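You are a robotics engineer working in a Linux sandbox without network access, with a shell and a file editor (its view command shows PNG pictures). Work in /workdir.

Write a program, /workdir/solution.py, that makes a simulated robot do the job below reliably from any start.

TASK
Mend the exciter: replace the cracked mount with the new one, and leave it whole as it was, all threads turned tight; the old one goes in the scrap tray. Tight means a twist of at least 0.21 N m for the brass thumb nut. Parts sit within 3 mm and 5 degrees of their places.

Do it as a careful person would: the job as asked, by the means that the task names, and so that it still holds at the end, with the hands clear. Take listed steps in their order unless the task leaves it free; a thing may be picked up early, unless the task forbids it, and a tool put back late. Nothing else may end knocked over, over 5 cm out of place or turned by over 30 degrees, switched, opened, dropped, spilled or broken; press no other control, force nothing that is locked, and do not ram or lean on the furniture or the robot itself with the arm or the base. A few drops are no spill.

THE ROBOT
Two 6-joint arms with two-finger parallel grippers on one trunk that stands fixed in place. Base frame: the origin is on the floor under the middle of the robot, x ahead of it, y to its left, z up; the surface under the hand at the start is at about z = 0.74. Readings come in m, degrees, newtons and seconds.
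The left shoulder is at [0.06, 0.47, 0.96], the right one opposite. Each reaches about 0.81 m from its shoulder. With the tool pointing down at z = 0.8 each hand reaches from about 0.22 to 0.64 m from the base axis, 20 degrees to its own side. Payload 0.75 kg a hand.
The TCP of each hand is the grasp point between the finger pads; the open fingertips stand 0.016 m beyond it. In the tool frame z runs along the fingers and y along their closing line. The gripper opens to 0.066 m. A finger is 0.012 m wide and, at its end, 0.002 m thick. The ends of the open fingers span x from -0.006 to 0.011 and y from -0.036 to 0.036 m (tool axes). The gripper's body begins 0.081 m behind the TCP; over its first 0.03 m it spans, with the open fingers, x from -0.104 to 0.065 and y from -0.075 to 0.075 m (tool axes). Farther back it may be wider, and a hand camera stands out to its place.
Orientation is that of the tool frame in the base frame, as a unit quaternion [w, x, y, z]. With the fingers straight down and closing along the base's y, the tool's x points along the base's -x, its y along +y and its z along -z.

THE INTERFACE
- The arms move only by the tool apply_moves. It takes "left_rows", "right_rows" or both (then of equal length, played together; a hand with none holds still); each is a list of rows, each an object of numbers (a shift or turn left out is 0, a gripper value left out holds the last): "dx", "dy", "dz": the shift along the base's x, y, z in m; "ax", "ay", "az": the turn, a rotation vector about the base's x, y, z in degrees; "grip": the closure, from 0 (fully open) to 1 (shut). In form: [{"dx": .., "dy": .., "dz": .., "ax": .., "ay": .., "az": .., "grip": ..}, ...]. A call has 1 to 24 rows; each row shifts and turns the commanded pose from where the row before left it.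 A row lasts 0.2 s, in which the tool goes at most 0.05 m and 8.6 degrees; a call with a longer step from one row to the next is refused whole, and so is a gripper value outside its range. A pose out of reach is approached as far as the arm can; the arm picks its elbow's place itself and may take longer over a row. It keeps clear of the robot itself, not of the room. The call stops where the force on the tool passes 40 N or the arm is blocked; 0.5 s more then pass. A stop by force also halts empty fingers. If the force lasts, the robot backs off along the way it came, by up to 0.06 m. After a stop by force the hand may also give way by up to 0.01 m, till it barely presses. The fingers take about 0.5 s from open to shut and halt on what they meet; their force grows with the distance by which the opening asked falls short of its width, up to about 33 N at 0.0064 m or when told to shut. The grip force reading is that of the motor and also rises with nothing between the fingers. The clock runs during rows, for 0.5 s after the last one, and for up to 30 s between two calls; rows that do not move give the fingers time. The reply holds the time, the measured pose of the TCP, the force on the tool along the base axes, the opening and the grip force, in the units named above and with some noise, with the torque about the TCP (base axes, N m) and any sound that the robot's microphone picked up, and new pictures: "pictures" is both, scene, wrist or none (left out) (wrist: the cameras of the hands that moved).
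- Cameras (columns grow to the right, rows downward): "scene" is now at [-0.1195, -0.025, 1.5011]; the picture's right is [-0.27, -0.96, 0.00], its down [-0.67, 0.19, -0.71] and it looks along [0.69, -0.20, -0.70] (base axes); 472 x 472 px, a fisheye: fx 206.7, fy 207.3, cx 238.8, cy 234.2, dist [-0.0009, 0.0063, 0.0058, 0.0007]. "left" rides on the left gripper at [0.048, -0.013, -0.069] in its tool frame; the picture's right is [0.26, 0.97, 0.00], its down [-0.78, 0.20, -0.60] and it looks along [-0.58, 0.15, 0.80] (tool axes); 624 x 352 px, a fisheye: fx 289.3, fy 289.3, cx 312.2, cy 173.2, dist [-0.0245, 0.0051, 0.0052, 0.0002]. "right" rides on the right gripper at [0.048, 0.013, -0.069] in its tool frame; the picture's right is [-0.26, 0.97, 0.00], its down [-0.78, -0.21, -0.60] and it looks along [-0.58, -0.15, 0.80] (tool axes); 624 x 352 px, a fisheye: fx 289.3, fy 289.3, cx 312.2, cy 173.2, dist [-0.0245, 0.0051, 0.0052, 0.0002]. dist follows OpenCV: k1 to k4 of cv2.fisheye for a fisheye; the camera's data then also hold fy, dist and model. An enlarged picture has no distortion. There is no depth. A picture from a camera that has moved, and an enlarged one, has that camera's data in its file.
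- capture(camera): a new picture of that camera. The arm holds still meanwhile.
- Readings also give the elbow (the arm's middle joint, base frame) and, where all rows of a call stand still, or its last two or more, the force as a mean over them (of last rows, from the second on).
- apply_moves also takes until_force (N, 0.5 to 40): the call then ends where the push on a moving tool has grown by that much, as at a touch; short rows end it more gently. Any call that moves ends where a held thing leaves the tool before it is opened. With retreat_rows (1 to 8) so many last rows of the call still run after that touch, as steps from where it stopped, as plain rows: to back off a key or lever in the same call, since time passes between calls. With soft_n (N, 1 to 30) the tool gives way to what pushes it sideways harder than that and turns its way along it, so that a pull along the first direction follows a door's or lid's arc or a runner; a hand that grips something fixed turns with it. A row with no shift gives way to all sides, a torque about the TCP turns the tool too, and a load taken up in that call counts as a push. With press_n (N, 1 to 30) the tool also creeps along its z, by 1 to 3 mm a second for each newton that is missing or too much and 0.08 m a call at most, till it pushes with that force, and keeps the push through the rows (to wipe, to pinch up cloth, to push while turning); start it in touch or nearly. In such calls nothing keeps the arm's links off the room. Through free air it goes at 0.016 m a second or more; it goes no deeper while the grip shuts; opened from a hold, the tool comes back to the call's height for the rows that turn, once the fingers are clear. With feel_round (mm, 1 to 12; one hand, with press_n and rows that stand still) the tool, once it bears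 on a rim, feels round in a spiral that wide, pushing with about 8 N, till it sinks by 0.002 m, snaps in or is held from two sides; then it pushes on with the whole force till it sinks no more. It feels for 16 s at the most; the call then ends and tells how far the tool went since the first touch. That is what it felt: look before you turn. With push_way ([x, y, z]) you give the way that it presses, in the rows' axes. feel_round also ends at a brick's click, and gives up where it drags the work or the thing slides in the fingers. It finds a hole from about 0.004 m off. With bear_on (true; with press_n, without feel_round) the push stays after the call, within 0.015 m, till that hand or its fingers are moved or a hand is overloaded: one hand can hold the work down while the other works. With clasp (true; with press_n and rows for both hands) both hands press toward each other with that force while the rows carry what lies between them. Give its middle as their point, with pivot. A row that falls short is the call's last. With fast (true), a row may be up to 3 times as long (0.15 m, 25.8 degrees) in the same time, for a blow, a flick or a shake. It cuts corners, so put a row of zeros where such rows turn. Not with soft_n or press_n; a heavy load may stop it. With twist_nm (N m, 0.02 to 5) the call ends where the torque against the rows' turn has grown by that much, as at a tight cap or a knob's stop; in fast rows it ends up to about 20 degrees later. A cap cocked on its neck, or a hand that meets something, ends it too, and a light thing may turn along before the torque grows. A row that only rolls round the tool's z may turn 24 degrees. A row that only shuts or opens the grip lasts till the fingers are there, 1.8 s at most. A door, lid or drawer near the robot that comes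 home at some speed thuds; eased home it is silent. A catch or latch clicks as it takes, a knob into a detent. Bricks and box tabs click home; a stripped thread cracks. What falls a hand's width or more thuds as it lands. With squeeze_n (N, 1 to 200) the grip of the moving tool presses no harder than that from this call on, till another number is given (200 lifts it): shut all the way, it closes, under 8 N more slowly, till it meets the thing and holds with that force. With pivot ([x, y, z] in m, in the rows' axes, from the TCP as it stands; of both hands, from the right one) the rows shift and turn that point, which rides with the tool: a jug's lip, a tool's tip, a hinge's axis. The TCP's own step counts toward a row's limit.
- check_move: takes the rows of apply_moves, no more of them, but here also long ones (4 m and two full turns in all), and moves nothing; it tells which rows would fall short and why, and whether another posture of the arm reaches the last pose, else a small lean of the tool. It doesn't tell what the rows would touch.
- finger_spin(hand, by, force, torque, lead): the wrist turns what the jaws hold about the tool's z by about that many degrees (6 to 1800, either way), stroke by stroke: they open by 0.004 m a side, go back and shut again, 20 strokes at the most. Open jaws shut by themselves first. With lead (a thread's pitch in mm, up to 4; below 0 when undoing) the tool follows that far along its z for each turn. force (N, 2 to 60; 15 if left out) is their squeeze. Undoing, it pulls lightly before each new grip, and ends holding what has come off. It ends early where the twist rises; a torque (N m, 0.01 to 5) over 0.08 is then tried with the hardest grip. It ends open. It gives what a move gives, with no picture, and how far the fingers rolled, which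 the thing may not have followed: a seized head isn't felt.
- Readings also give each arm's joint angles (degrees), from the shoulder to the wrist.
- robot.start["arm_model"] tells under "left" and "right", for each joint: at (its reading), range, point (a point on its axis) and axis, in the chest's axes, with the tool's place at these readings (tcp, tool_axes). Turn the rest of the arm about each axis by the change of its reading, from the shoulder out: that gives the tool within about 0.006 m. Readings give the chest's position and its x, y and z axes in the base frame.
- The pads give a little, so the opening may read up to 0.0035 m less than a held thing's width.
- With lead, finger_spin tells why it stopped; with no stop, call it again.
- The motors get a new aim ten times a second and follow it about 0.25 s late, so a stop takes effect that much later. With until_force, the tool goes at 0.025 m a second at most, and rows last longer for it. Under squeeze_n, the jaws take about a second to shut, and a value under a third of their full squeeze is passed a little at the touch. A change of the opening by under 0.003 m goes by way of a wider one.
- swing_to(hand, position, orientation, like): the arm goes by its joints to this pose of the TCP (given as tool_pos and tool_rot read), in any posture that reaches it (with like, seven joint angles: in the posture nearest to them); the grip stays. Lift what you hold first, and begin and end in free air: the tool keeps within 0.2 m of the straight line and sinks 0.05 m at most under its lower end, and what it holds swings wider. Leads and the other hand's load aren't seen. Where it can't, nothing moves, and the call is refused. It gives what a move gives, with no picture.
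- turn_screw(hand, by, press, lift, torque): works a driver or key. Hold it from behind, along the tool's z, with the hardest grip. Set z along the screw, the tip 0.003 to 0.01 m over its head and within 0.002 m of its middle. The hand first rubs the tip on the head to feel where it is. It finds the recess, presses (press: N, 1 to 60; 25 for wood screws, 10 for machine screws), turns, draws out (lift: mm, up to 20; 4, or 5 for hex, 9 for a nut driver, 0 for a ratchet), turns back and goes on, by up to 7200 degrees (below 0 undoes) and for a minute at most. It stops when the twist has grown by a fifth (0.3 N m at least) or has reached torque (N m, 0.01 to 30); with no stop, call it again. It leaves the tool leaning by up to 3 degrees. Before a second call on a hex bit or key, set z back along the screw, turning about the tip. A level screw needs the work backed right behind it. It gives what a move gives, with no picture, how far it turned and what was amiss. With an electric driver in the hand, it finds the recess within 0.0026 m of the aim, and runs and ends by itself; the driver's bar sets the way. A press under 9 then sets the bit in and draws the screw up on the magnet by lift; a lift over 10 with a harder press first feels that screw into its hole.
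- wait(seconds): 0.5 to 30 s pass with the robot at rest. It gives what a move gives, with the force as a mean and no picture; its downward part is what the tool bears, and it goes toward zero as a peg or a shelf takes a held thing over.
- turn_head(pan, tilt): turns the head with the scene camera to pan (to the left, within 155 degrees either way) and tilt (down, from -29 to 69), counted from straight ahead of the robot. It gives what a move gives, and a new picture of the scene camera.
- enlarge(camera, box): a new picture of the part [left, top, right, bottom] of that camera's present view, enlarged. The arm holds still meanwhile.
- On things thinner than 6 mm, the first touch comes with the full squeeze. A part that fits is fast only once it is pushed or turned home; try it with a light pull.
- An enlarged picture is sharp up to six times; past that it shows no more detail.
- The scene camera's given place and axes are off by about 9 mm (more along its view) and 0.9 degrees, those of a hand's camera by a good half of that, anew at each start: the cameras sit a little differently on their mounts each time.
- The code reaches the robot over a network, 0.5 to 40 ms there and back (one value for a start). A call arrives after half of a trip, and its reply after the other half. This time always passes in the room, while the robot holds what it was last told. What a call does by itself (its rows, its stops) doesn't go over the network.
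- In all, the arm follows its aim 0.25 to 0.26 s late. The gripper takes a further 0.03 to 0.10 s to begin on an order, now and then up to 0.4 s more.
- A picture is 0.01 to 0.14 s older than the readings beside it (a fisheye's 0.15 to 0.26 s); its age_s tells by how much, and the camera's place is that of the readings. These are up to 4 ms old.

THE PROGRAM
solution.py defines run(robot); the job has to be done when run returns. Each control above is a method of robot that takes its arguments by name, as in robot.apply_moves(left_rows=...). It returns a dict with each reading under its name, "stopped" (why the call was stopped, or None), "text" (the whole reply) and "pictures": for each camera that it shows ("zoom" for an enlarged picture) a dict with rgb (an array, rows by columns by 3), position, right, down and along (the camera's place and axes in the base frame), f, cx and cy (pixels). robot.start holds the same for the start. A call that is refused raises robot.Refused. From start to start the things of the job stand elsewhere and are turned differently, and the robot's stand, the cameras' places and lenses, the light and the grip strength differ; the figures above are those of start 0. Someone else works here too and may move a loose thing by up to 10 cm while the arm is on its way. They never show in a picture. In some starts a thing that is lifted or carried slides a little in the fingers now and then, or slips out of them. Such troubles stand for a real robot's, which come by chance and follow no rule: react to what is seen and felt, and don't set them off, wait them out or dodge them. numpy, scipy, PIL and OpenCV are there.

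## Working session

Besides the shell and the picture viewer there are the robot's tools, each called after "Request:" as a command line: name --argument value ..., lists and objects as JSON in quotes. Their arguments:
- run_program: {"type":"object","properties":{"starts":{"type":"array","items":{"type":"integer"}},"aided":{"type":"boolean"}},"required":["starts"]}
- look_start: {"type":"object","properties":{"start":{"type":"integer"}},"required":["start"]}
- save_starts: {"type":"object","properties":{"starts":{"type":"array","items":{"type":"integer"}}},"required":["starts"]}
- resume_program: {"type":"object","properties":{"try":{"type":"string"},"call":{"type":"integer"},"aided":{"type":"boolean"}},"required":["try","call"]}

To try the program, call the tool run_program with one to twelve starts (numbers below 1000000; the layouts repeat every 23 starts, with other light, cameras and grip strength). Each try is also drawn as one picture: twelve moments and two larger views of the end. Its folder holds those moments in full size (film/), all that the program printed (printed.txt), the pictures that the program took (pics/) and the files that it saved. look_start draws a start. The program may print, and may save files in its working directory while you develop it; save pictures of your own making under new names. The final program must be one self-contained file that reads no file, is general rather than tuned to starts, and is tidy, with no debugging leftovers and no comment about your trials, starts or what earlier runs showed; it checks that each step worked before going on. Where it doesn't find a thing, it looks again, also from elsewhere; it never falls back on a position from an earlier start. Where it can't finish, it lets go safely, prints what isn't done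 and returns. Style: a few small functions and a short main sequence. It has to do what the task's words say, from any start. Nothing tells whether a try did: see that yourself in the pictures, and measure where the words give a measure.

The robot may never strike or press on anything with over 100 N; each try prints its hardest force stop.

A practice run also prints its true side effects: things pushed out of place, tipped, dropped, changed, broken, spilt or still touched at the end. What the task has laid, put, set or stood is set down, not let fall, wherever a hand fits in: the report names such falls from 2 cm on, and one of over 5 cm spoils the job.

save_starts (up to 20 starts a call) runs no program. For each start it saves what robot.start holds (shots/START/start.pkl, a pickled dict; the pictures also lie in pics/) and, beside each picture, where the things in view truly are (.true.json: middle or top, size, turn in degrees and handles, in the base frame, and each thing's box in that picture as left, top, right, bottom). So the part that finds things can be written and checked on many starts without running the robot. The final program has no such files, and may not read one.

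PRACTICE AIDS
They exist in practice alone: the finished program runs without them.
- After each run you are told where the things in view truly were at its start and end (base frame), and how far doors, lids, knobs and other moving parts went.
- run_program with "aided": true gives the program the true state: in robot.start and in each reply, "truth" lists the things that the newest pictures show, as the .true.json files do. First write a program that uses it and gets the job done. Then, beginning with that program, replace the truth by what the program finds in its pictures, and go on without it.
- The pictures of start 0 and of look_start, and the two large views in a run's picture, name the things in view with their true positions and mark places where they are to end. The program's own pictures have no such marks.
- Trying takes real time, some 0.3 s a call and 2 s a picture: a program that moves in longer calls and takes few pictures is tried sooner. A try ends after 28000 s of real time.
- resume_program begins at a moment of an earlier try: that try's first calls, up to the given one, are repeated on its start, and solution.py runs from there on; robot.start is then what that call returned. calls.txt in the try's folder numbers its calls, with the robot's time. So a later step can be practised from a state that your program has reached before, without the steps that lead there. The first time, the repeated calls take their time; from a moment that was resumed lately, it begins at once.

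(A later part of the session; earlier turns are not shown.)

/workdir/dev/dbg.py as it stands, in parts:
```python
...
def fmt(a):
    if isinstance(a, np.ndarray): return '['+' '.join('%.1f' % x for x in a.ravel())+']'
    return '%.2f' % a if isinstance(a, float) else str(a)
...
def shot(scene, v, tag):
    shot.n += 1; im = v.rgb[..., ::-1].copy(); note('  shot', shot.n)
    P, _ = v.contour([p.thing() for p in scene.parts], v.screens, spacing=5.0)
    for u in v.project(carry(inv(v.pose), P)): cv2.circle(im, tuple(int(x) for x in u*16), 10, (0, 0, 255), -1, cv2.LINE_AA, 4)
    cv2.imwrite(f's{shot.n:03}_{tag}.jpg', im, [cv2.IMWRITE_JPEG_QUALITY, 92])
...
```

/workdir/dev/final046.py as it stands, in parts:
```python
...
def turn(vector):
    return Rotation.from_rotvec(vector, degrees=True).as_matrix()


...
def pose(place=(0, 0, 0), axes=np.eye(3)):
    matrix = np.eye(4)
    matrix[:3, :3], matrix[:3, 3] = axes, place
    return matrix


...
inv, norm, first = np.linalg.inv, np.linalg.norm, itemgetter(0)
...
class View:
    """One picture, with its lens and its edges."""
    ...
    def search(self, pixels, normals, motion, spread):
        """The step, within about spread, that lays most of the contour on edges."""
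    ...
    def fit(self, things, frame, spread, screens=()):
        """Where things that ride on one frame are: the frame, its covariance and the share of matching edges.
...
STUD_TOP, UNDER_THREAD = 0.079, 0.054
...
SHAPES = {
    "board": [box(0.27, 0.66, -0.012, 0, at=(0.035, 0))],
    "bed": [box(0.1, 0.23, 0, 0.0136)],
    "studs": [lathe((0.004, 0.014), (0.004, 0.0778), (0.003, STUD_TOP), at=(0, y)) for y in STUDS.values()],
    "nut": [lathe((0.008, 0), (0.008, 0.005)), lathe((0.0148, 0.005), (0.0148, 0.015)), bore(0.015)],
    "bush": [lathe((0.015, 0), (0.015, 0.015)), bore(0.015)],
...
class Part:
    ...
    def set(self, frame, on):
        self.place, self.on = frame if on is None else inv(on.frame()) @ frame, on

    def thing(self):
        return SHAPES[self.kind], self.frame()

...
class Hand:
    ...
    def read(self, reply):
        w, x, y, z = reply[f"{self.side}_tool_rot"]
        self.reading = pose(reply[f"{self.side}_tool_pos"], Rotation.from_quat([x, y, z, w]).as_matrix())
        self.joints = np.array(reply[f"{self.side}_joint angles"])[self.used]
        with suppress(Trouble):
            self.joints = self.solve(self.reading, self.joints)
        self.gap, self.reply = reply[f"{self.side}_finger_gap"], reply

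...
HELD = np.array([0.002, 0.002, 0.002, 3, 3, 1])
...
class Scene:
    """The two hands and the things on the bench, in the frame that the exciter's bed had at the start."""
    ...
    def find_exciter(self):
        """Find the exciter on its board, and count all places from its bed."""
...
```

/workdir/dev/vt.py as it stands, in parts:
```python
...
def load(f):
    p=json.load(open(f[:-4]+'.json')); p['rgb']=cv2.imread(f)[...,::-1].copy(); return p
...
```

```bash
cd /workdir/runs; cp ../dev/final046.py ../solution.py; grep -n "TROUBLE\|STEP" 048_start231/notes.txt | cut -c1-150; awk '/STEP 15/,/STEP 16/' 048_start231/notes.txt | grep -v "^   mv\|settle\|   feel" | cut -c1-170 | head -120
```

```text
1:STEP 1 find the exciter
8:STEP 2 find the tray
24:STEP 3 find the new mount
34:STEP 4 take off the right nut
214:STEP 5 take off the right bush
251:STEP 6 take off the left nut
433:STEP 7 take off the left bush
470:STEP 8 take off the platform
505:STEP 9 find the cracked mount
511:STEP 10 put the cracked mount in the tray
585:STEP 11 put on the new mount
684:STEP 12 put on the platform
702:TROUBLE put_on the left hand was stopped in row 9 (left hand): the held thing left the tool; the commanded pose is now the measured one
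778:STEP 13 put on the left bush
835:STEP 14 screw on the left nut
1056:STEP 15 put on the right bush
1105:TROUBLE put_on the right bush is not where it was
1162:TROUBLE put_on the right bush is not where it was
1273:STEP 16 screw on the right nut
1465:STEP 17 take the hands away
STEP 15 put on the right bush
PLAN right bush [7.1 -78.5 79.0] 5.71 ('right', 30, 23, 20, 45, 20, 0)
look right [2.5 -0.4 -0.2 0.0 -0.1 -0.0] 0.66
  locate right bush [-1.4 0.0 -0.1 0.0 -0.0 -0.0] -> [98.9 -289.0 -0.3] 0.94
  shot 110
look right [1.3 -0.0 -0.4 -0.0 -0.0 0.2] 0.71
  locate right bush [0.3 -0.2 -0.1 0.0 -0.0 -0.0] -> [99.2 -289.2 -0.4] 0.76
  shot 111
at r tip [99.4 -289.6 4.4] z [18.1 7.3] F [2.1 1.5 3.4] Tz 0.05 gap 44.30 0.10 q6 1.7 t 1200.9 
shut r tip [98.5 -288.6 4.0] z [18.0 7.5] F [1.2 0.6 4.9] Tz 0.02 gap 28.80 33.30 q6 1.6 t 1202.3 
lifted r tip [98.2 -289.5 114.2] z [18.0 7.5] F [2.1 -0.2 -6.9] Tz 0.01 gap 28.80 33.30 q6 1.6 t 1206.5 
look right [0.3 0.0 -0.5 -0.2 0.4 -0.0] 0.81
  locate right bush [0.0 0.6 -0.4 0.0 -0.6 -0.0] -> [98.8 -289.4 109.3] 0.64
  shot 112
look right [1.4 -1.2 0.5 -0.2 0.3 0.3] 0.65
  locate bed [-0.6 0.3 0.0 -0.0 0.0 0.2] -> [6.3 -0.2 0.1] 0.58
  locate right bush [0.1 0.1 -0.2 -0.1 0.1 0.0] -> [10.7 -78.8 103.6] 0.51
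  shot 113
look right [0.0 0.8 -0.0 -0.2 0.1 -0.0] 0.68
  locate bed [-0.1 0.1 0.1 -0.0 0.0 -0.0] -> [6.2 -0.1 0.2] 0.60
  locate right bush [-0.0 0.0 -0.0 0.3 0.2 0.0] -> [7.2 -77.0 82.5] 0.52
  shot 114
  WHERE [0.4 1.1 3.3] [0.2 -0.2] 0.86 F [-8.0 -6.9 1.3] gap 28.80 1217.70
look right [-0.3 1.1 0.5 -0.2 0.1 -0.1] 0.71
  locate bed [-0.0 -0.0 0.0 0.0 0.0 -0.0] -> [6.2 -0.1 0.2] 0.59
  locate right bush [-0.1 -0.0 0.0 0.0 -0.2 0.0] -> [6.1 -77.6 73.4] 0.50
  shot 115
  WHERE [-0.6 0.5 -5.8] [-0.6 -0.0] 1.28 F [8.0 8.0 -1.9] gap 28.80 1221.10
look right [0.2 -1.1 0.1 0.1 -0.0 0.1] 0.69
  locate bed [0.1 0.1 -0.1 0.0 0.0 -0.1] -> [6.3 -0.0 0.1] 0.59
  locate right bush [0.0 0.1 0.0 -0.2 1.2 0.0] -> [7.2 -78.1 45.5] 0.33
  locate right bush [-12.3 -6.5 -11.5 4.2 -9.4 -0.1] -> [-5.1 -84.7 34.0] 0.30
  shot 116
TROUBLE put_on the right bush is not where it was
  seek right bush 0.42 0.00 [19.7 -79.2 29.0] 90.00 0.00 1 63
  seek right bush 0.42 0.62 [-8.0 -77.9 61.2] 90.80 -0.15 64 66
  seek right bush 0.43 0.00 [28.4 -79.2 20.3] 25.00 180.00 0 66
  seek right bush 0.46 0.48 [-0.8 -77.3 52.2] 25.29 179.55 69 71
  seek right bush 0.51 0.00 [35.2 -80.2 14.0] 0.00 0.00 3 64
  seek right bush 0.51 0.90 [6.7 -78.2 46.0] 0.00 15.40 62 68
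  shot 117
PLAN right bush [6.7 -78.0 79.1] 5.60 ('right', 30, 45, 20, 45, 20, 0)
look right [-0.3 0.6 0.2 -0.1 -0.0 -0.1] 0.71
  locate bed [0.0 0.1 -0.1 0.0 -0.0 0.1] -> [6.3 0.1 -0.0] 0.63
  shot 118
look right [0.4 0.2 -0.1 -0.0 -0.0 0.0] 0.68
  locate bed [-0.1 -0.2 0.2 -0.0 0.0 0.0] -> [6.2 -0.1 0.2] 0.63
  shot 119
at r tip [7.1 -78.5 51.1] z [14.0 13.7] F [-0.3 -0.3 2.6] Tz 0.02 gap 44.40 0.00 q6 2.5 t 1256.7 
shut r tip [6.9 -77.7 50.3] z [13.9 13.8] F [0.4 1.5 7.3] Tz -0.04 gap 29.20 8.70 q6 2.5 t 1258.8 
lifted r tip [7.7 -77.4 117.1] z [14.3 13.8] F [4.4 5.2 -3.6] Tz -0.01 gap 28.90 32.80 q6 2.5 t 1262.3 
look right [-0.3 -0.3 0.0 0.1 0.0 0.0] 0.67
  locate right bush [0.7 0.7 -0.4 -0.0 -0.2 -0.0] -> [8.2 -77.1 112.5] 0.50
  shot 120
look right [0.3 -0.2 -0.2 0.0 0.0 -0.1] 0.64
  locate bed [-0.1 0.1 -0.1 0.0 0.0 -0.0] -> [6.1 -0.0 0.1] 0.52
  locate right bush [0.0 0.0 -0.0 0.2 0.1 -0.0] -> [8.3 -77.4 101.0] 0.51
  shot 121
look right [-0.4 0.9 0.1 -0.2 -0.0 -0.1] 0.72
  locate bed [-0.1 -0.1 0.1 0.0 0.0 0.0] -> [6.1 -0.1 0.2] 0.59
  locate right bush [0.0 0.0 -0.1 0.1 0.2 -0.0] -> [7.0 -77.2 85.8] 0.51
  shot 122
  WHERE [0.3 1.0 6.7] [0.0 0.1] 0.04 F [-4.7 -6.4 1.9] gap 28.90 1271.30
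look right [0.2 0.4 0.0 0.0 -0.1 0.1] 0.72
  locate bed [0.1 -0.0 0.1 -0.0 0.0 -0.2] -> [6.1 -0.1 0.3] 0.61
  locate right bush [-0.1 -0.1 0.1 0.0 -0.1 -0.0] -> [5.8 -77.6 73.3] 0.51
  shot 123
  WHERE [-0.7 0.6 -5.9] [-0.8 -0.6] 0.41 F [2.3 2.7 -2.2] gap 28.90 1274.80
look right [-0.2 -1.2 -0.2 0.0 -0.0 -0.1] 0.69
  locate bed [-0.1 0.0 -0.0 0.0 0.0 0.1] -> [6.0 -0.1 0.2] 0.58
  locate right bush [-0.0 -0.1 0.5 -0.9 0.6 -0.0] -> [8.3 -77.1 45.3] 0.31
  locate right bush [0.9 10.5 12.0 -2.5 15.1 0.1] -> [9.3 -66.4 56.7] 0.21
  shot 124
TROUBLE put_on the right bush is not where it was
  seek bed 0.40 0.79 [6.6 -0.0 0.1] 0.01 -88.39 616 628
  seek bed 0.40 0.79 [6.6 -0.0 0.1] 0.01 -90.42 616 628
  seek bed 0.46 0.80 [6.6 -0.0 0.0] 0.01 -91.33 615 627
  seek bed 0.51 0.79 [6.6 -0.0 0.1] 0.01 -88.68 616 628
  seek bed 0.52 0.79 [6.6 -0.0 0.1] 0.01 -89.11 616 628
  seek bed 0.62 0.79 [6.6 -0.0 0.1] 0.01 -89.25 616 628
check bed 0.48 [0.6 0.1 -0.2 -0.0 -0.0 -0.2]
  seek tray 0.67 0.91 [-23.5 -244.8 0.0] 0.00 -151.17 215 215
  seek tray 0.75 0.97 [-23.6 -244.7 0.1] 0.01 159.80 216 216
  seek tray 0.76 0.97 [-23.6 -244.7 0.0] 0.01 152.14 216 216
  seek tray 0.80 0.97 [-23.6 -244.7 0.1] 0.01 153.84 216 216
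  seek tray 0.81 0.97 [-23.6 -244.7 0.1] 0.01 155.63 216 216
  seek tray 0.82 0.97 [-23.6 -244.7 0.1] 0.01 155.49 216 216
check tray 0.79 [3.0 0.3 -0.2 0.0 0.0 -0.1]
  seek right bush 0.42 0.00 [34.6 -80.9 29.0] 90.00 165.00 1 62
  seek right bush 0.43 0.61 [-6.3 -77.6 59.3] 90.42 -0.25 56 65
  seek right bush 0.45 0.00 [28.5 -78.9 20.3] 25.00 180.00 0 67
  seek right bush 0.46 0.91 [6.6 -77.9 46.0] 0.00 -117.73 60 67
  seek right bush 0.47 0.60 [1.4 -77.0 49.8] 25.61 179.88 55 69
  seek right bush 0.47 0.00 [35.4 -79.9 14.0] 0.00 0.00 1 65
  shot 125
look right [-0.1 0.1 0.2 0.1 0.1 -0.0] 0.78
  seek right bush 0.43 0.37 [10.2 -80.1 43.3] 25.84 -176.51 49 68
  seek right bush 0.44 0.45 [-0.3 -81.9 53.1] 89.73 30.13 52 66
  seek right bush 0.45 0.52 [1.5 -83.7 53.9] 90.36 44.95 52 66
  seek right bush 0.46 0.49 [8.2 -72.5 44.2] 24.44 -91.47 51 69
  seek right bush 0.54 0.62 [10.4 -74.5 38.3] 0.00 -119.91 36 66
  seek right bush 0.58 0.55 [8.2 -76.2 43.7] 25.72 -135.20 44 66
  shot 126
  seek right bush 0.15 0.26 [157.6 143.8 6.2] 25.28 45.11 45 45
  seek right bush 0.15 0.35 [23.7 133.6 15.0] 89.81 0.06 58 58
  seek right bush 0.15 0.30 [159.7 342.3 -5.7] 24.89 -44.87 40 46
  seek right bush 0.20 0.35 [161.8 338.9 -5.7] 24.62 -0.54 36 43
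  seek right bush 0.21 0.20 [159.1 253.0 5.7] 24.61 45.55 45 45
  seek right bush 0.21 0.36 [158.3 157.2 5.9] 25.16 0.48 47 47
  shot 127
  seek right bush 0.27 0.39 [131.3 -364.8 -5.4] 24.54 135.91 57 57
  seek right bush 0.27 0.40 [128.3 -366.1 -12.0] 0.00 119.96 54 54
  seek right bush 0.30 0.26 [131.5 -363.5 -5.1] 24.55 -179.85 59 59
  seek right bush 0.31 0.27 [128.9 -367.9 -5.6] 25.45 0.20 46 46
  seek right bush 0.34 0.45 [6.3 -107.5 61.3] 90.83 89.69 55 55
  seek right bush 0.35 0.34 [24.9 -111.3 29.1] 89.22 90.18 20 51
  shot 128
  seek right bush 0.41 0.37 [-2.9 -72.1 52.2] 25.28 -135.28 68 72
  seek right bush 0.43 0.67 [-8.1 -77.7 61.3] 90.85 -0.21 64 67
  seek right bush 0.44 0.00 [28.2 -79.0 20.3] 25.00 180.00 0 67
```

```bash
cd /workdir/runs; for r in 03[3-9] 04[0-2] 048; do :; done; ls -d 03[3-9]_* 04[0-2]_* 048_* | wc -l; grep -H "TROUBLE" 03[3-9]_*/notes.txt 04[0-2]_*/notes.txt 048_*/notes.txt | grep -v injected | sed 's/notes.txt:TROUBLE//; s/; the commanded.*//' | awk '{c[$0]++} END {for (k in c) print k, "x" c[k]}' | sort | cut -c1-160
```

```text
85
034_start0/ put_on the left hand was stopped in row 10 (left hand): the held thing left the tool x1
034_start0/ put_on the left hand was stopped in row 14 (left hand): the held thing left the tool x1
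034_start12/ put_on the left hand was stopped in row 14 (left hand): the held thing left the tool x1
034_start13/ tighten the bed is not where it was x10
034_start3/ put_on the platform does not come up x1
035_start13/ take_off the left hand was stopped in row 9 (left hand): the held thing left the tool x1
035_start13/ take_off the left nut is not where it was x9
036_start1/ take_off the left hand was stopped in row 8 (left hand): the held thing left the tool x1
036_start1/ take_off the platform is not to be seen x3
036_start13/ put_on the left nut is not where it was x1
036_start14/ put_on the left hand was stopped in row 8 (left hand): the held thing left the tool x1
036_start14/ put_on the right hand was stopped in row 14 (right hand): the held thing left the tool x1
036_start16/ put_on the platform does not go down x1
036_start19/ put_on the right bush does not go on x1
036_start19/ put_on the right nut does not go on x2
036_start2/ put_on the left hand was stopped in row 8 (left hand): the held thing left the tool x1
036_start4/ put_on a pose is out of the left arm's reach x8
036_start4/ put_on the left hand was stopped in row 11 (left hand): the force on the tool passed its limit at 40 N (the readings are from after the stop) x1
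036_start4/ put_on the left hand was stopped in row 8 (left hand): the held thing left the tool x1
036_start4/ put_on the platform does not go down x1
037_start0/ put_on the left bush is not where it was x1
037_start1/ put_on the left bush is not where it was x1
037_start12/ put_on the left hand was stopped in row 14 (left hand): the held thing left the tool x1
037_start16/ put_on the new mount is not where it was x1
037_start5/ put_on the left hand was stopped in row 8 (left hand): the held thing left the tool x1
038_start107/ put_on_spare the new mount is not where it was x1
038_start107/ take_off the left hand was stopped in row 11 (left hand): the held thing left the tool x1
038_start118/ take_off test x10
038_start94/ scrap a pose is out of the right arm's reach x8
038_start94/ scrap the right hand was stopped in row 7 (right hand): the arm was blocked x1
038_start94/ scrap the right hand was stopped in row 7 (right hand): the force on the tool passed its limit at 40 N (the readings are from after the stop) x1
039_start120/ put_on the platform is not to be seen x9
039_start120/ put_on the platform is not where it was x1
039_start120/ put_on_spare the new mount is not where it was x1
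039_start120/ scrap the left mount is not where it was x2
039_start122/ put_on a pose is out of the right arm's reach x9
039_start122/ put_on the platform is not where it was x1
039_start127/ find_exciter a pose is out of the right arm's reach x10
039_start130/ put_on the platform is not where it was x1
039_start155/ take_off the left hand was stopped in row 8 (left hand): the held thing left the tool x1
039_start186/ scrap the tray is not where it was x1
039_start94/ put_on_spare the new mount is not where it was x1
041_start120/ take_off the bed is not where it was x1
041_start120/ take_off the left hand was stopped in row 9 (left hand): the held thing left the tool x1
041_start122/ put_on a pose is out of the right arm's reach x10
041_start127/ scrap the right mount does not come down x2
041_start127/ scrap the right mount is not where it was x8
041_start171/ put_on the left bush is not where it was x1
041_start171/ take_off the left hand was stopped in row 9 (left hand): the held thing left the tool x1
041_start175/ put_on the platform is not where it was x2
041_start175/ put_on the right bush is not where it was x1
041_start180/ put_on a pose is out of the left arm's reach x1
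041_start180/ put_on the left hand was stopped in row 9 (left hand): the held thing left the tool x1
041_start180/ put_on the platform does not come down x1
041_start180/ put_on the platform is not to be seen x1
042_start122/ put_on a pose is out of the right arm's reach x2
042_start122/ put_on the right bush is not where it was x2
042_start122/ screw_on the right nut is not where it was x1
042_start127/ scrap the tray is not where it was x1
042_start127/ scrap there is no place within reach for the right mount x9
042_start174/ take_off a pose is out of the right arm's reach x9
042_start174/ take_off the right hand was stopped in row 9 (right hand): the held thing left the tool x1
042_start180/ take_off the left hand was stopped in row 9 (left hand): the held thing left the tool x1
042_start207/ put_on the left bush is not where it was x1
042_start208/ put_on the left bush is not where it was x1
042_start208/ screw_on a pose is out of the right arm's reach x1
042_start208/ screw_on the left hand was stopped in row 9 (left hand): the held thing left the tool x1
042_start208/ screw_on the right hand was stopped in row 12 (right hand): the held thing left the tool x1
042_start208/ screw_on the right nut is not where it was x8
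042_start217/ take_off the left hand was stopped in row 9 (left hand): the held thing left the tool x1
042_start222/ put_on the platform is not where it was x1
042_start224/ put_on a pose is out of the left arm's reach x1
042_start224/ put_on the platform is not where it was x1
048_start222/ put_on the platform is not where it was x1
048_start231/ put_on the left hand was stopped in row 9 (left hand): the held thing left the tool x1
048_start231/ put_on the right bush is not where it was x2
```

```bash
cd /workdir/runs; sed -n 684,725p 048_start231/notes.txt | cut -c1-200; python ../dev/feels.py 048_* | tail -30
```

```text
STEP 12 put on the platform
PLAN platform [5.3 1.5 79.0] 4.49 ('left', 42, -16, 35, -89, 35, 0)
   mv l - short [0.1 0.3 -0.4 0.1 0.3 -0.1] ways [-1.0 -1.0] dq [-4.1 -2.3] q3 75 sag [-1.6 -0.3 -0.1] fr [1.2 0.5 0.3] miss [-0.3 -0.8 -1.0 0.1 0.3 -0.1] 
   mv l - short [0.2 0.2 0.1 -0.6 0.2 0.4] ways [-1.0 1.0] dq [-7.4 19.0] q3 95 sag [-1.6 -0.3 -0.1] fr [1.2 0.5 0.2] miss [-0.9 -0.2 -1.7 0.4 0.0 -0.1] 
   mv l - short [-0.0 0.1 -0.0 -0.1 -0.1 -0.0] ways [1.0 1.0] dq [2.8 1.2] q3 96 sag [-1.6 -0.3 -0.1] fr [1.2 0.5 0.2] miss [0.4 0.0 -0.4 0.0 -0.0 -0.1] 
look left [0.8 0.0 0.1 -0.0 -0.1 0.1] 0.79
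  locate platform [0.2 0.0 0.1 -0.0 0.0 -0.3] -> [64.6 180.3 0.1] 0.92
  shot 71
   mv l - short [0.1 0.2 -0.2 0.6 0.3 -0.4] ways [1.0 -1.0] dq [4.7 -3.3] q3 92 sag [-1.5 -0.4 -0.0] fr [1.2 0.5 0.2] miss [-0.5 -0.6 -1.1 0.1 0.3 0.1] 
look left [0.1 0.1 -0.6 0.2 -0.1 0.1] 0.79
  locate platform [0.1 0.1 -0.0 0.0 0.0 0.1] -> [64.7 180.5 0.1] 0.88
  shot 72
   settle 0 [-0.7 -0.5 -38.9 0.1 0.2 0.1]
   mv l - short [0.0 -0.1 0.2 0.2 0.0 -0.3] ways [1.0 -1.0] dq [4.8 -0.2] q3 93 sag [-1.6 -0.4 -0.0] fr [1.2 0.5 0.2] miss [-1.5 0.4 -0.6 0.2 0.2 -0.1] 
   settle 1 [-0.6 -0.1 -0.2 -0.0 -0.1 -0.1]
at l tip [65.9 182.7 24.6] z [34.4 1.0] F [0.5 -0.2 -1.5] Tz -0.21 gap 56.20 0.10 q6 56.8 t 816.5 
shut l tip [65.3 182.8 24.1] z [34.3 0.9] F [3.3 -3.1 0.6] Tz 0.17 gap 40.20 32.90 q6 56.5 t 817.9 
STOPPED stopped in row 9 (left hand): the held thing left the tool; the commanded pose is now the measured one
TROUBLE put_on the left hand was stopped in row 9 (left hand): the held thing left the tool; the commanded pose is now the measured one
   mv l - short [-0.0 -0.3 0.4 -0.2 -0.3 0.1] ways [-1.0 -1.0] dq [-2.1 -3.6] q3 67 sag [-1.6 -0.3 -0.1] fr [1.2 0.5 0.2] miss [-0.1 0.6 0.9 0.0 -0.2 -0.1] 
   mv l - short [0.0 -0.0 -0.1 0.0 0.2 -0.3] ways [-1.0 -1.0] dq [-1.4 -3.3] q3 63 sag [-1.6 -0.3 -0.1] fr [1.2 0.5 0.2] miss [-0.2 -0.0 0.6 0.1 0.1 -0.2] 
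   mv l - short [-0.0 -0.1 -0.1 0.0 0.2 0.3] ways [-1.0 1.0] dq [-58.3 56.9] q3 120 sag [-1.6 -0.3 -0.0] fr [1.3 0.5 0.2] miss [-0.3 0.1 1.0 -0.0 0.1 0.3] 
  seek platform 0.41 0.84 [63.6 183.9 0.1] 0.00 131.90 405 405
  seek platform 0.44 0.84 [63.7 183.9 0.1] 0.00 144.86 405 405
  seek platform 0.46 0.84 [63.7 183.9 0.1] 0.00 145.54 405 405
  seek platform 0.56 0.84 [63.7 183.9 0.1] 0.00 147.62 405 405
  seek platform 0.56 0.84 [63.7 183.9 0.1] 0.00 145.90 405 405
  seek platform 0.66 0.84 [63.7 183.9 0.1] 0.00 145.39 405 405
  shot 73
PLAN platform [5.3 1.5 79.0] 4.49 ('left', 42, -16, 35, -89, 35, 0)
   mv l - short [0.0 -0.1 0.3 -0.4 -0.2 0.1] ways [1.0 -1.0] dq [49.4 -24.8] q3 96 sag [-1.7 -0.3 -0.0] fr [1.2 0.4 0.2] miss [-0.6 0.3 -0.3 0.1 -0.1 -0.2] 
   mv l - short [0.1 -0.0 -0.0 0.3 0.1 -0.5] ways [1.0 1.0] dq [2.7 1.4] q3 97 sag [-1.7 -0.3 -0.0] fr [1.2 0.4 0.2] miss [-0.6 -0.4 -0.1 0.2 0.2 -0.2] 
look left [-0.3 -0.1 0.4 0.0 0.0 0.1] 0.81
  locate platform [0.4 0.5 0.1 -0.0 -0.0 -0.2] -> [64.1 184.4 0.2] 0.90
  shot 74
   mv l - short [0.0 0.0 -0.0 0.1 -0.1 -0.2] ways [1.0 -1.0] dq [5.0 -3.6] q3 93 sag [-1.7 -0.3 -0.0] fr [1.2 0.4 0.2] miss [0.1 -0.4 0.0 0.0 -0.0 -0.1] 
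look left [0.2 -0.0 -0.7 0.1 0.0 -0.1] 0.84
  locate platform [0.1 0.0 -0.2 0.0 0.0 0.2] -> [64.2 184.4 -0.0] 0.88
  shot 75
   settle 0 [-0.1 -0.3 -37.5 -0.0 -0.0 -0.1]
   mv l - short [0.0 -0.1 0.1 0.1 0.0 -0.2] ways [1.0 0.0] dq [4.7 0.1] q3 93 sag [-1.7 -0.3 -0.0] fr [1.2 0.4 0.2] miss [-0.7 0.3 0.1 0.1 0.1 -0.1] 
   settle 0 [-0.7 0.3 0.1 0.1 0.1 -0.1]Traceback (most recent call last):
  File "/workdir/runs/../dev/feels.py", line 7, in <module>
    if l.startswith('PLAN'): m=re.search(r'PLAN (?:\S+ )?(\S+) \[.*\] \S+ (\S+) (\S+) \S+ (\S+)',l); kind,side,head=m[1],m[2],float(m[4])
                                                                                                                              ~~~~~^^^^^^
ValueError: could not convert string to float: '20,'
```

```bash
cd /workdir/runs; for f in 03[3-9]_*/notes.txt 04[0-2]_*/notes.txt 048_*/notes.txt; do awk -v f=${f%/*} '/^PLAN/{p=$2" "$3} /^shut/{s=$0} /^lifted/{s="carry"} /TROUBLE.*(left the tool|not come up)/{print f, p, substr(s,1,100)}' $f; done; echo; for f in 03[7-9]_*/notes.txt 04[0-2]_*/notes.txt 048_*/notes.txt; do awk -v f=${f%/*} '/^  locate/{a=b; b=$0} /TROUBLE.*bush is not where/{print f, a}' $f; done
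```

```text
034_start0 new mount shut l tip [-46.4 228.6 14.0] z [28.4 -5.0] F [-3.4 4.2 2.6] Tz 0.18 gap 37.80 33.30 q6 80.2 t 812.0
034_start0 new mount shut l tip [-52.6 241.7 13.6] z [28.2 -4.8] F [-7.1 5.7 4.9] Tz 0.07 gap 35.90 32.40 q6 81.9 t 844.4
034_start12 platform [2.1 shut l tip [82.7 179.2 24.3] z [20.4 -20.5] F [-4.0 1.3 5.4] Tz -0.15 gap 41.10 32.50 q6 -54.6 t 844
034_start3 platform [2.8 carry
035_start13 left nut shut l tip [-0.9 78.3 71.4] z [12.9 -10.7] F [5.6 -4.2 0.2] Tz -0.01 gap 29.50 9.50 q6 -2.6 t 568.8 
036_start1 platform [100.0 shut l tip [1.8 0.4 61.1] z [-0.5 -32.9] F [-4.8 3.3 0.7] Tz 0.06 gap 40.90 32.80 q6 -76.5 t 631.1 
036_start14 platform [1.3 shut r tip [101.6 -220.4 25.7] z [3.3 14.4] F [-2.1 -1.7 -0.4] Tz -0.06 gap 41.40 32.90 q6 -73.1 t 8
036_start14 left nut shut l tip [-1.9 179.6 3.7] z [15.0 -12.6] F [3.3 -3.5 8.2] Tz -0.04 gap 28.80 32.90 q6 -3.4 t 1025.
036_start2 new mount shut l tip [-114.9 39.3 8.5] z [39.8 1.6] F [-3.6 9.2 5.1] Tz -0.01 gap 38.80 33.00 q6 118.3 t 779.0
036_start4 new mount shut l tip [-116.0 254.3 8.0] z [29.3 1.1] F [-0.9 1.2 6.1] Tz 0.01 gap 36.10 33.10 q6 120.2 t 802.4
037_start12 new mount shut l tip [-78.3 259.7 13.6] z [13.9 -2.1] F [-1.3 0.4 0.1] Tz -0.01 gap 36.70 34.00 q6 5.5 t 858.0
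037_start5 platform [4.5 shut l tip [105.7 169.1 23.0] z [22.2 -15.5] F [3.9 -2.6 6.3] Tz 0.11 gap 40.00 32.50 q6 -41.4 t 891
038_start107 left nut carry
039_start155 left bush shut l tip [3.9 78.0 48.8] z [7.6 -6.8] F [-0.1 -0.2 0.3] Tz 0.01 gap 29.10 7.30 q6 3.0 t 614.5 
041_start120 left nut shut l tip [0.7 77.6 74.9] z [12.9 -10.5] F [-5.9 3.7 -0.2] Tz -0.01 gap 29.10 8.60 q6 5.6 t 572.2 
041_start171 left nut shut l tip [2.8 77.2 73.0] z [13.8 -7.0] F [-1.9 -0.1 -0.2] Tz 0.00 gap 29.40 8.50 q6 3.4 t 590.6 
041_start180 platform [-26.3 shut l tip [84.5 168.5 23.3] z [25.6 -9.0] F [-5.2 3.1 6.2] Tz -0.12 gap 40.20 32.90 q6 -7.2 t 1438.
042_start174 right nut shut r tip [1.6 -75.9 72.7] z [12.1 12.0] F [6.8 7.7 0.3] Tz 0.02 gap 27.60 9.00 q6 5.2 t 267.2 
042_start180 left nut carry
042_start208 left nut shut l tip [-31.0 162.1 5.7] z [12.4 -8.4] F [-6.5 4.2 2.9] Tz 0.00 gap 26.90 33.30 q6 -2.8 t 1181.7
042_start208 right nut shut r tip [82.0 -200.5 4.0] z [12.7 7.5] F [-11.0 -5.8 2.6] Tz -0.04 gap 26.70 33.10 q6 3.1 t 1514.
042_start217 right nut shut l tip [1.6 -78.1 70.8] z [15.0 -12.6] F [-1.2 1.4 0.3] Tz -0.01 gap 29.10 8.80 q6 2.5 t 302.9 
048_start231 platform [5.3 shut l tip [65.3 182.8 24.1] z [34.3 0.9] F [3.3 -3.1 0.6] Tz 0.17 gap 40.20 32.90 q6 56.5 t 817.9 

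037_start0   locate left bush [-0.4 -0.1 -0.0 0.0 -0.0 -0.0] -> [52.4 228.4 -0.2] 0.03
037_start1   locate left bush [-0.1 -0.6 0.0 0.0 -0.0 0.0] -> [-30.0 239.4 -0.2] 0.03
041_start171   locate left bush [2.6 8.9 0.0 -0.0 0.0 0.0] -> [-26.0 307.9 -0.2] 0.04
041_start175   locate right bush [-0.3 -0.0 0.3 0.4 0.7 0.0] -> [1.2 -79.1 46.0] 0.44
042_start122   locate right bush [-0.1 -1.4 -0.2 -0.0 0.0 -0.0] -> [91.8 -102.7 -0.3] 0.56
042_start122   locate right bush [-0.2 0.2 -0.1 0.0 0.0 0.0] -> [91.5 -103.1 -0.3] 0.54
042_start207   locate left bush [0.3 -1.4 0.0 0.0 0.0 0.0] -> [62.2 227.3 -0.0] 0.04
042_start208   locate left bush [0.1 -0.0 0.0 0.0 0.0 -0.0] -> [-28.7 231.2 -0.2] 0.02
048_start231   locate right bush [0.0 0.1 0.0 -0.2 1.2 0.0] -> [7.2 -78.1 45.5] 0.33
048_start231   locate right bush [-0.0 -0.1 0.5 -0.9 0.6 -0.0] -> [8.3 -77.1 45.3] 0.31
```

```bash
cd /workdir/runs; cat ../dev/feels.py
```

```text
import re,glob,sys,numpy as np
rows=[]
for d in sys.argv[1:]:
    seq=None
    for l in open(d+'/notes.txt'):
        v=[np.array(x.split(),float) for x in re.findall(r'\[([-\d. ]+)\]',l)]
        if l.startswith('PLAN'): m=re.search(r'PLAN (?:\S+ )?(\S+) \[.*\] \S+ (\S+) (\S+) \S+ (\S+)',l); kind,side,head=m[1],m[2],float(m[4])
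        if l.startswith('  WHERE'):
            if seq and len(seq)>1:
                b=np.radians(-45 if side=='left' else 45) if kind=='platform' else np.radians(head); R=np.array([[np.cos(b),np.sin(b)],[-np.sin(b),np.cos(b)]])
                f=[np.r_[R@x[:2],x[2]] for x in seq[1:]]; k=next((i for i,x in enumerate(f) if x[2]<0.7),0)
                rows.append((kind,d[9:],len(f),R@seq[0][:2],f[k],np.r_[R@v[0][:2],v[0][2]],k)); seq=None
            else: seq=[v[0]]
        if l.startswith('   feel') and seq: seq.append(v[0])
np.set_printoptions(precision=1,suppress=True,floatmode='fixed')
for kind in ('mount','bush','nut','platform'):
    for name,sel in (('quick',lambda r:r[2]-r[6]<=3),('slow',lambda r:r[2]-r[6]>3 and r[5][2]<-2.5),('fail',lambda r:r[5][2]>=-2.5)):
        S=[r for r in rows if r[0]==kind and sel(r)]
        if S: print(kind,name,len(S),*[f'{n} {np.mean([r[i] for r in S],0)}+-{np.std([r[i] for r in S],0)}' for n,i in (('pre',3),('land',4),('end',5))])
for r in rows:
    if r[5][2]>=-2.5: print(*r)
```

```bash
cd /workdir/runs; python - <<'E'
import re
s=open('../dev/feels.py').read()
s=s.replace("if l.startswith('PLAN'): m=re.search(r'PLAN (?:\\S+ )?(\\S+) \\[.*\\] \\S+ (\\S+) (\\S+) \\S+ (\\S+)',l); kind,side,head=m[1],m[2],float(m[4])",
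"""if l.startswith('PLAN'):
            m=re.search(r"PLAN (?:\\S+ )?(\\S+) \\[.*\\] \\S+ \\('(\\S+)', (\\S+) \\S+ \\S+ (\\S+),",l) or re.search(r'PLAN (?:\\S+ )?(\\S+) \\[.*\\] \\S+ (\\S+) (\\S+) \\S+ (\\S+)',l)
            if m and m[4]!='None': kind,side,head=m[1],m[2],float(m[4])""")
open('../dev/feels.py','w').write(s)
E
python ../dev/feels.py 041_* 042_* 048_* | tail -70
```

```text
mount quick 22 pre [ 1.0 -0.0]+-[0.7 0.4] land [-1.8 -0.1 -1.3]+-[1.2 0.3 1.6] end [-1.8 -0.2 -5.1]+-[0.5 0.3 1.1]
mount slow 8 pre [1.5 0.2]+-[0.5 0.3] land [-0.3  0.3  0.1]+-[0.4 0.3 0.3] end [-1.5 -0.2 -5.4]+-[0.2 0.3 0.8]
mount fail 8 pre [ 2.1 -0.0]+-[0.4 0.5] land [-0.5  0.1  0.9]+-[0.8 0.7 0.6] end [ 1.7 -0.0  1.3]+-[1.1 0.4 0.6]
bush quick 48 pre [1.4 0.0]+-[0.5 0.4] land [-1.3 -0.0 -1.0]+-[1.1 0.4 1.3] end [-1.1  0.1 -5.0]+-[0.6 0.5 0.9]
bush slow 12 pre [ 1.5 -0.0]+-[0.4 0.6] land [-0.8 -0.1  0.0]+-[1.0 0.5 0.5] end [-0.9 -0.0 -5.2]+-[0.5 0.5 1.5]
bush fail 1 pre [ 1.2 -0.5]+-[0.0 0.0] land [-0.9 -0.3  0.0]+-[0.0 0.0 0.0] end [ 0.9 -0.6  0.0]+-[0.0 0.0 0.0]
nut quick 49 pre [ 1.3 -0.1]+-[0.6 0.4] land [-1.5  0.0 -1.3]+-[0.9 0.3 1.2] end [-0.9  0.1 -5.2]+-[0.6 0.4 1.1]
nut slow 7 pre [ 1.4 -0.2]+-[0.5 0.4] land [-0.7  0.1 -0.3]+-[0.8 0.5 0.6] end [-0.4  0.3 -4.3]+-[0.8 0.2 1.2]
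nut fail 1 pre [1.5 0.1]+-[0.0 0.0] land [-0.4 -0.2  0.8]+-[0.0 0.0 0.0] end [ 0.6 -0.3  1.0]+-[0.0 0.0 0.0]
platform quick 24 pre [ 0.2 -0.0]+-[1.6 1.9] land [-1.3  0.1 -1.9]+-[1.1 0.9 1.9] end [ -0.7   0.1 -12.0]+-[ 1.1  0.8 10.3]
platform slow 29 pre [ 0.3 -0.2]+-[2.0 0.8] land [-1.2 -0.2 -0.7]+-[1.3 1.1 0.8] end [ -0.4   0.5 -11.0]+-[2.3 1.3 6.7]
platform fail 5 pre [-0.9  1.4]+-[2.2 2.9] land [-0.0 -0.5  1.3]+-[1.1 1.0 0.4] end [6.7 3.5 5.4]+-[5.6 3.7 1.5]
mount 122 9 [ 2.6 -0.4] [ 0.3 -1.0  0.9] [ 1.3 -0.7  1.2] 0
mount 164 9 [ 2.5 -0.8] [-0.6 -0.4  1.2] [ 1.5 -0.5  1.6] 0
mount 170 9 [2.0 0.0] [-1.1  0.2  0.5] [1.9 0.2 1.2] 3
platform 180 2 [-3.6  7.1] [-0.4 -2.3  1.2] [-1.9  0.9  6.4] 0
bush 180 9 [ 1.2 -0.5] [-0.9 -0.3 -0.0] [ 0.9 -0.6  0.0] 1
mount 209 9 [1.5 0.0] [0.4 0.5 0.5] [1.1 0.2 0.6] 0
mount 222 9 [2.1 0.6] [0.6 1.1 2.1] [3.1 0.3 2.4] 0
platform 224 18 [-0.7 -0.8] [ 0.8 -0.0  1.3] [8.8 1.1 2.3] 0
platform 224 13 [-3.3 -0.6] [-2.0 -0.4  0.6] [ 2.3 -0.4  5.9] 4
platform 217 18 [1.5 0.4] [ 1.1 -0.3  2.0] [12.7  7.7  6.0] 0
mount 222 9 [2.7 0.1] [-0.4  0.4  1.4] [ 1.3 -0.2  1.7] 0
nut 231 9 [1.5 0.1] [-0.4 -0.2  0.8] [ 0.6 -0.3  1.0] 0
mount 45 9 [1.9 0.6] [-1.8  0.8  0.2] [-0.2  0.4  0.7] 0
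mount 45 9 [ 1.9 -0.7] [-1.4 -0.6  0.4] [3.4 0.1 1.0] 0
platform 45 18 [1.5 0.9] [0.4 0.5 1.2] [11.8  8.3  6.2] 0
```

```bash
cd /workdir/dev; cat > t31.py <<'E'
import sys, os, glob, pickle, json, cv2, numpy as np
src = ''.join(open(f).read() for f in sorted(glob.glob('/workdir/dev/p[0-9]_*.py'))) + open('/workdir/dev/dbg.py').read()
os.makedirs('/tmp/t31', exist_ok=True); os.chdir('/tmp/t31')
exec(src)
R = '/workdir/runs/046_start237/pics/'
names = sorted((os.path.basename(f)[:-4] for f in glob.glob(R + '*.png')), key=lambda n: int(n.split('_')[0]))
def pic(n):
    d = json.load(open(R + n + '.json')); d['rgb'] = cv2.imread(R + n + '.png')[..., ::-1].copy(); return d
class Fake:
    start = pickle.load(open('/workdir/shots/237/start.pkl', 'rb'))
    def turn_head(s, **k): return {'pictures': {'scene': pic([n for n in names if 'scene' in n][1])}}
    def enlarge(s, **k): return {'pictures': {'zoom': pic([n for n in names if 'zoom' in n][0])}}
r = Fake(); S = Scene(r); S.clear = lambda *a: None
S.find_exciter()
S.tray.place = pose((-0.022, -0.244, 0)); S.parts.append(S.tray)
nut = S.nuts[0]
for p in (*S.nuts, S.bushes[1], S.board, S.tray): S.parts.remove(p)
fix = np.eye(4); held = None
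for n in [n for n in names if 586 <= int(n.split('_')[0]) <= 820 and not 738 < int(n.split('_')[0]) < 770]:
    v = View(pic(n)); raw = S.hands[0].base @ v.pose; v.pose = fix @ raw
    for w in ((0.012, 3), (0.003, 0.6)) if held is None else ((0.003, 0.6),):
        a = pose(v.pose[:3, 3]); f, _, sh = v.fit([(s, inv(a) @ fr) for s, fr in [p.thing() for p in S.parts]], a, [w[0]] * 3 + [w[1]] * 3, [] if held is None else [(SHAPES['nut'], v.pose @ held)])
        v.pose = a @ inv(f) @ v.pose
    fix = v.pose @ inv(raw)
    f, _, s2 = v.fit([(SHAPES['nut'], pose())], pose((0, 0.078, 0.101)) if held is None else v.pose @ held, HELD * (2 if held is None else 1))
    held = inv(v.pose) @ f
    b = turn([0, 0, 47])
    print(n, '%.2f %.2f' % (sh, s2), fmt(b @ (f[:3, 3] - [0, 0.078, STUD_TOP]) * 1e3), fmt((b @ f[:3, 2])[:2] * 57.3), fmt(held[:3, 3] * 1e3))
    nut.set(f, None); S.parts.append(nut); shot(S, v, n); S.parts.remove(nut)
E
python t31.py
```

```text
586_left 0.65 0.82 [2.1 -0.1 21.0] [-1.4 -0.2] [4.3 -16.2 104.1]
588_left 0.63 0.83 [1.9 -0.6 4.9] [0.3 -0.8] [4.6 -16.3 104.4]
600_left 0.58 0.80 [0.4 0.2 -0.9] [-2.7 -0.2] [4.6 -16.2 104.5]
605_left 0.69 0.79 [2.2 -0.8 24.3] [-1.5 0.0] [4.5 -16.2 104.6]
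607_left 0.60 0.85 [0.1 -1.0 3.6] [0.1 -0.7] [4.6 -16.2 104.7]
621_left 0.58 0.83 [0.7 -0.3 -0.9] [-3.5 -0.2] [4.5 -16.2 104.5]
627_left 0.66 0.82 [2.3 -0.1 23.3] [-1.3 -0.2] [4.4 -16.2 104.5]
629_left 0.61 0.84 [0.5 -0.4 3.6] [0.2 -0.8] [4.6 -16.2 104.7]
639_left 0.60 0.80 [0.3 0.1 -1.1] [-3.7 0.7] [4.5 -16.2 104.6]
644_left 0.68 0.82 [0.9 0.5 21.7] [-0.6 -0.3] [4.4 -16.2 104.5]
646_left 0.57 0.83 [-1.2 -0.3 3.4] [0.3 -1.3] [4.6 -16.2 104.6]
658_left 0.59 0.84 [0.4 0.9 -0.9] [-2.8 -0.2] [4.5 -16.2 104.4]
663_left 0.66 0.82 [0.4 -1.4 23.8] [-1.0 -0.1] [4.3 -16.2 104.4]
665_left 0.60 0.85 [-0.0 -0.2 4.0] [0.3 -0.9] [4.5 -16.2 104.6]
676_left 0.60 0.83 [0.2 -0.2 -0.9] [-1.7 -0.2] [4.5 -16.2 104.5]
681_left 0.67 0.82 [-1.3 -0.3 20.2] [-0.6 -0.3] [4.4 -16.2 104.4]
683_left 0.64 0.88 [1.8 -1.0 6.1] [-0.4 -0.7] [4.5 -16.2 104.7]
694_left 0.59 0.80 [0.1 -0.4 -0.8] [-4.4 0.1] [4.5 -16.2 104.6]
699_left 0.68 0.82 [2.1 1.0 26.1] [-0.5 -0.2] [4.4 -16.2 104.5]
701_left 0.63 0.80 [1.8 -0.8 8.1] [-1.5 -0.4] [4.5 -16.2 104.4]
718_left 0.59 0.84 [-0.5 -0.0 -0.9] [-4.3 0.2] [4.4 -16.2 104.2]
723_left 0.66 0.81 [0.9 0.6 21.5] [-0.6 -0.5] [4.3 -16.1 104.2]
725_left 0.59 0.83 [-0.7 -0.4 1.7] [0.2 -1.3] [4.6 -16.1 104.5]
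738_left 0.58 0.80 [-0.2 0.2 -0.8] [-1.6 -0.1] [4.6 -16.2 104.6]
770_left 0.69 0.81 [1.0 -0.9 21.8] [-0.8 -0.5] [4.4 -16.3 105.6]
772_left 0.63 0.79 [3.3 0.0 8.3] [-0.5 -0.4] [4.5 -16.3 106.0]
784_left 0.58 0.80 [1.1 0.5 -1.5] [-2.4 -0.0] [4.6 -16.3 106.0]
789_left 0.67 0.82 [-0.1 -0.5 22.8] [-0.6 -0.1] [4.4 -16.3 106.0]
791_left 0.60 0.80 [-0.5 -0.2 3.8] [0.3 -0.7] [4.6 -16.3 106.1]
801_left 0.57 0.80 [0.3 0.2 -0.9] [-1.6 0.1] [4.6 -16.3 106.0]
806_left 0.67 0.81 [-0.3 0.9 21.0] [-0.5 -0.1] [4.4 -16.3 106.1]
809_left 0.63 0.82 [1.4 -0.6 6.5] [-2.2 -0.1] [4.4 -16.3 106.0]
817_left 0.54 0.78 [0.3 0.3 -3.2] [-10.0 0.9] [3.5 -14.0 107.9]
820_left 0.52 0.83 [1.3 0.4 -11.2] [0.1 -0.0] [3.4 -14.4 108.2]
```

```bash
cd /workdir/runs; for s in 231 237 22; do awk '{n+=1+($4=="swing_to"); print n, $0}' 046_start$s/calls.txt > /tmp/map$s; done; grep "^73[6-8] " /tmp/map231; echo; awk '$1>=586 && $1<=606' /tmp/map237; echo; awk '$1>=131 && $1<=145' /tmp/map22;  echo; awk '$1>=179 && $1<=192' /tmp/map22; head -3 046_start22/calls.txt
```

```text
737 697 1252.0 s swing_to
738 698 1254.2 s apply_moves

586 561 1008.2 s apply_moves
587 562 1009.1 s apply_moves
588 563 1009.9 s apply_moves
589 564 1012.8 s apply_moves
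591 565 1013.5 s swing_to
592 566 1015.3 s apply_moves
593 567 1016.9 s apply_moves
594 568 1017.6 s apply_moves
595 569 1020.6 s apply_moves
596 570 1021.3 s apply_moves
597 571 1023.0 s apply_moves
598 572 1023.9 s apply_moves
599 573 1024.9 s apply_moves
600 574 1025.8 s apply_moves
601 575 1026.8 s apply_moves
602 576 1027.8 s apply_moves
603 577 1028.7 s apply_moves
604 578 1029.7 s apply_moves
605 579 1030.6 s apply_moves
606 580 1031.4 s apply_moves

131 126 254.7 s apply_moves
132 127 256.5 s apply_moves
133 128 257.4 s apply_moves
134 129 260.1 s apply_moves
135 130 262.0 s apply_moves
136 131 262.9 s apply_moves
137 132 263.9 s apply_moves
138 133 266.5 s apply_moves
139 134 268.4 s apply_moves
140 135 269.3 s apply_moves
141 136 272.0 s apply_moves
142 137 273.1 s apply_moves
144 138 273.8 s swing_to
145 139 274.9 s apply_moves

179 170 342.7 s apply_moves
180 171 343.6 s apply_moves
181 172 345.9 s apply_moves
182 173 347.8 s apply_moves
183 174 348.7 s apply_moves
184 175 351.6 s apply_moves
185 176 353.6 s apply_moves
186 177 354.5 s apply_moves
187 178 357.4 s apply_moves
188 179 359.2 s apply_moves
189 180 361.6 s apply_moves
190 181 362.8 s apply_moves
192 182 363.5 s swing_to
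1 2.2 s apply_moves
2 4.9 s apply_moves
3 7.0 s apply_moves
```

```bash
cd /workdir/runs; awk '{printf "%s:%.1f%s ", $1, $2-t, ($4=="swing_to"?"S":($4=="enlarge"?"E":"")); t=$2} NR%20==0{print ""}' 046_start237/calls.txt | sed -n 26,31p; echo; awk '{printf "%s:%.1f%s ", $1, $2-t, ($4=="swing_to"?"S":($4=="enlarge"?"E":"")); t=$2} NR%20==0{print ""}' 046_start22/calls.txt | sed -n 6,14p
```

```text
501:0.9 502:1.0 503:1.1 504:0.8 505:1.9 506:2.4 507:0.8 508:1.4 509:1.2 510:2.1 511:0.8 512:2.5 513:2.0 514:0.7S 515:2.8 516:2.3 517:0.8 518:2.6 519:0.8 520:2.5 
521:1.3 522:3.4 523:0.7 524:0.8 525:1.2S 526:2.8 527:1.6 528:0.7 529:2.6 530:0.7 531:1.7 532:0.9 533:1.0 534:1.0 535:0.9 536:1.0 537:0.9 538:1.0 539:0.9 540:1.0 
541:0.9 542:0.8 543:3.0 544:0.8S 545:1.5 546:1.6 547:0.8 548:2.7 549:0.8 550:1.7 551:0.9 552:1.0 553:0.9 554:1.0 555:0.9 556:1.0 557:1.0 558:0.9 559:1.0 560:0.9 
561:1.0 562:0.9 563:0.8 564:2.9 565:0.7S 566:1.8 567:1.6 568:0.7 569:3.0 570:0.7 571:1.7 572:0.9 573:1.0 574:0.9 575:1.0 576:1.0 577:0.9 578:1.0 579:0.9 580:0.8 
581:2.9 582:0.8S 583:1.8 584:1.5 585:0.9 586:2.5 587:0.8 588:1.6 589:0.9 590:1.0 591:0.9 592:1.0 593:1.0 594:0.9 595:1.0 596:0.9 597:1.0 598:0.9 599:0.8 600:2.8 
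601:0.8S 602:1.5 603:1.6 604:0.7 605:2.5 606:0.8 607:1.7 608:1.0 609:0.9 610:1.0 611:0.9 612:1.0 613:0.9 614:1.0 615:0.9 616:0.8 617:2.8 618:0.7S 619:1.6 620:1.6 

101:0.7S 102:1.7 103:0.8 104:2.7 105:0.7 106:2.3 107:2.2 108:2.5 109:1.1 110:0.7S 111:2.1 112:2.2 113:3.9 114:0.0E 115:3.6 116:0.7S 117:5.2 118:0.7 119:2.9 120:0.7 
121:1.6 122:1.9 123:1.3 124:2.3 125:1.8 126:2.5 127:1.8 128:0.9 129:2.7 130:1.9 131:0.9 132:1.0 133:2.6 134:1.9 135:0.9 136:2.7 137:1.1 138:0.7S 139:1.1 140:0.7 
141:5.7 142:2.1 143:0.7S 144:1.9 145:0.8 146:2.8 147:0.8 148:2.5 149:2.3 150:2.3 151:1.1 152:0.8S 153:2.1 154:2.1 155:4.0 156:0.0E 157:10.2E 158:3.8E 159:3.7 160:0.7S 
161:5.2 162:0.7 163:2.7 164:0.7 165:2.6 166:0.9 167:0.9 168:0.9 169:0.9 170:1.2 171:0.9 172:2.3 173:1.9 174:0.9 175:2.9 176:2.0 177:0.9 178:2.9 179:1.8 180:2.4 
181:1.2 182:0.7S 183:0.9 184:0.7 185:4.2 186:2.1 187:0.7S 188:2.0 189:0.7 190:2.6 191:0.7 192:2.7 193:2.3 194:2.3 195:0.7 196:0.7 197:1.7 198:1.1 199:1.1 200:0.7S 
201:2.2 202:2.1 203:4.2 204:0.0E 205:11.3E 206:4.2E 207:3.7 208:0.8S 209:5.1 210:0.7 211:2.8 212:0.7 213:2.6 214:0.9 215:0.9 216:1.1 217:2.4 218:1.9 219:2.3 220:1.9 
221:2.5 222:1.9 223:2.6 224:2.0 225:2.4 226:1.9 227:2.5 228:1.7 229:0.7 230:3.7 231:2.2 232:0.7S 233:1.7 234:0.7 235:2.7 236:0.7 237:2.4 238:2.4 239:2.3 240:1.2 
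241:0.8 242:1.0S 243:4.8 244:2.5 245:0.7 246:2.4 247:0.8 248:1.1 249:2.1 250:0.7 251:3.4 252:2.5 253:0.8S 254:4.5 255:1.8 256:0.7 257:2.7 258:0.7 259:2.5 260:2.2 
261:2.7 262:0.7 263:0.7 264:1.1S 265:4.8 266:2.5 267:0.7 268:2.5 269:0.8 270:1.1 271:2.1 272:0.8 273:1.3 274:2.5 275:0.8S 276:3.6 277:0.7 278:2.7 279:0.7 280:2.6 
```

```bash
cd /workdir; cat > solution.py <<'E'
import os, numpy as np
def run(robot):
    p0 = np.array(robot.start['left_tool_pos'])
    def show(tag, o):
        nuts = [(np.round(t['centre'], 4).tolist(), t['yaw']) for t in o.get('truth') or [] if t['name'] == 'brass thumb nut' and np.linalg.norm(t['centre'] - p0) < 0.06]
        print(tag, np.round((o['left_tool_pos'] - p0) * 1e3, 1), o['left_contact_force'], o['left_finger_gap'], o['left_joint angles'], nuts if o['pictures'] else '', o['stopped'])
    show('start', robot.start)
    if os.getcwd().endswith('237') or 'start237' in os.getcwd():
        for k in range(6):
            show('down', robot.apply_moves(left_rows=[{'dz': -0.002}, {}], **({'pictures': 'wrist'} if k in (0, 5) else {})))
    else:
        for k in range(12):
            show('up', robot.apply_moves(left_rows=[{'dz': 0.005}, {}], pictures='wrist'))
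E
```

```text
(no output)
```

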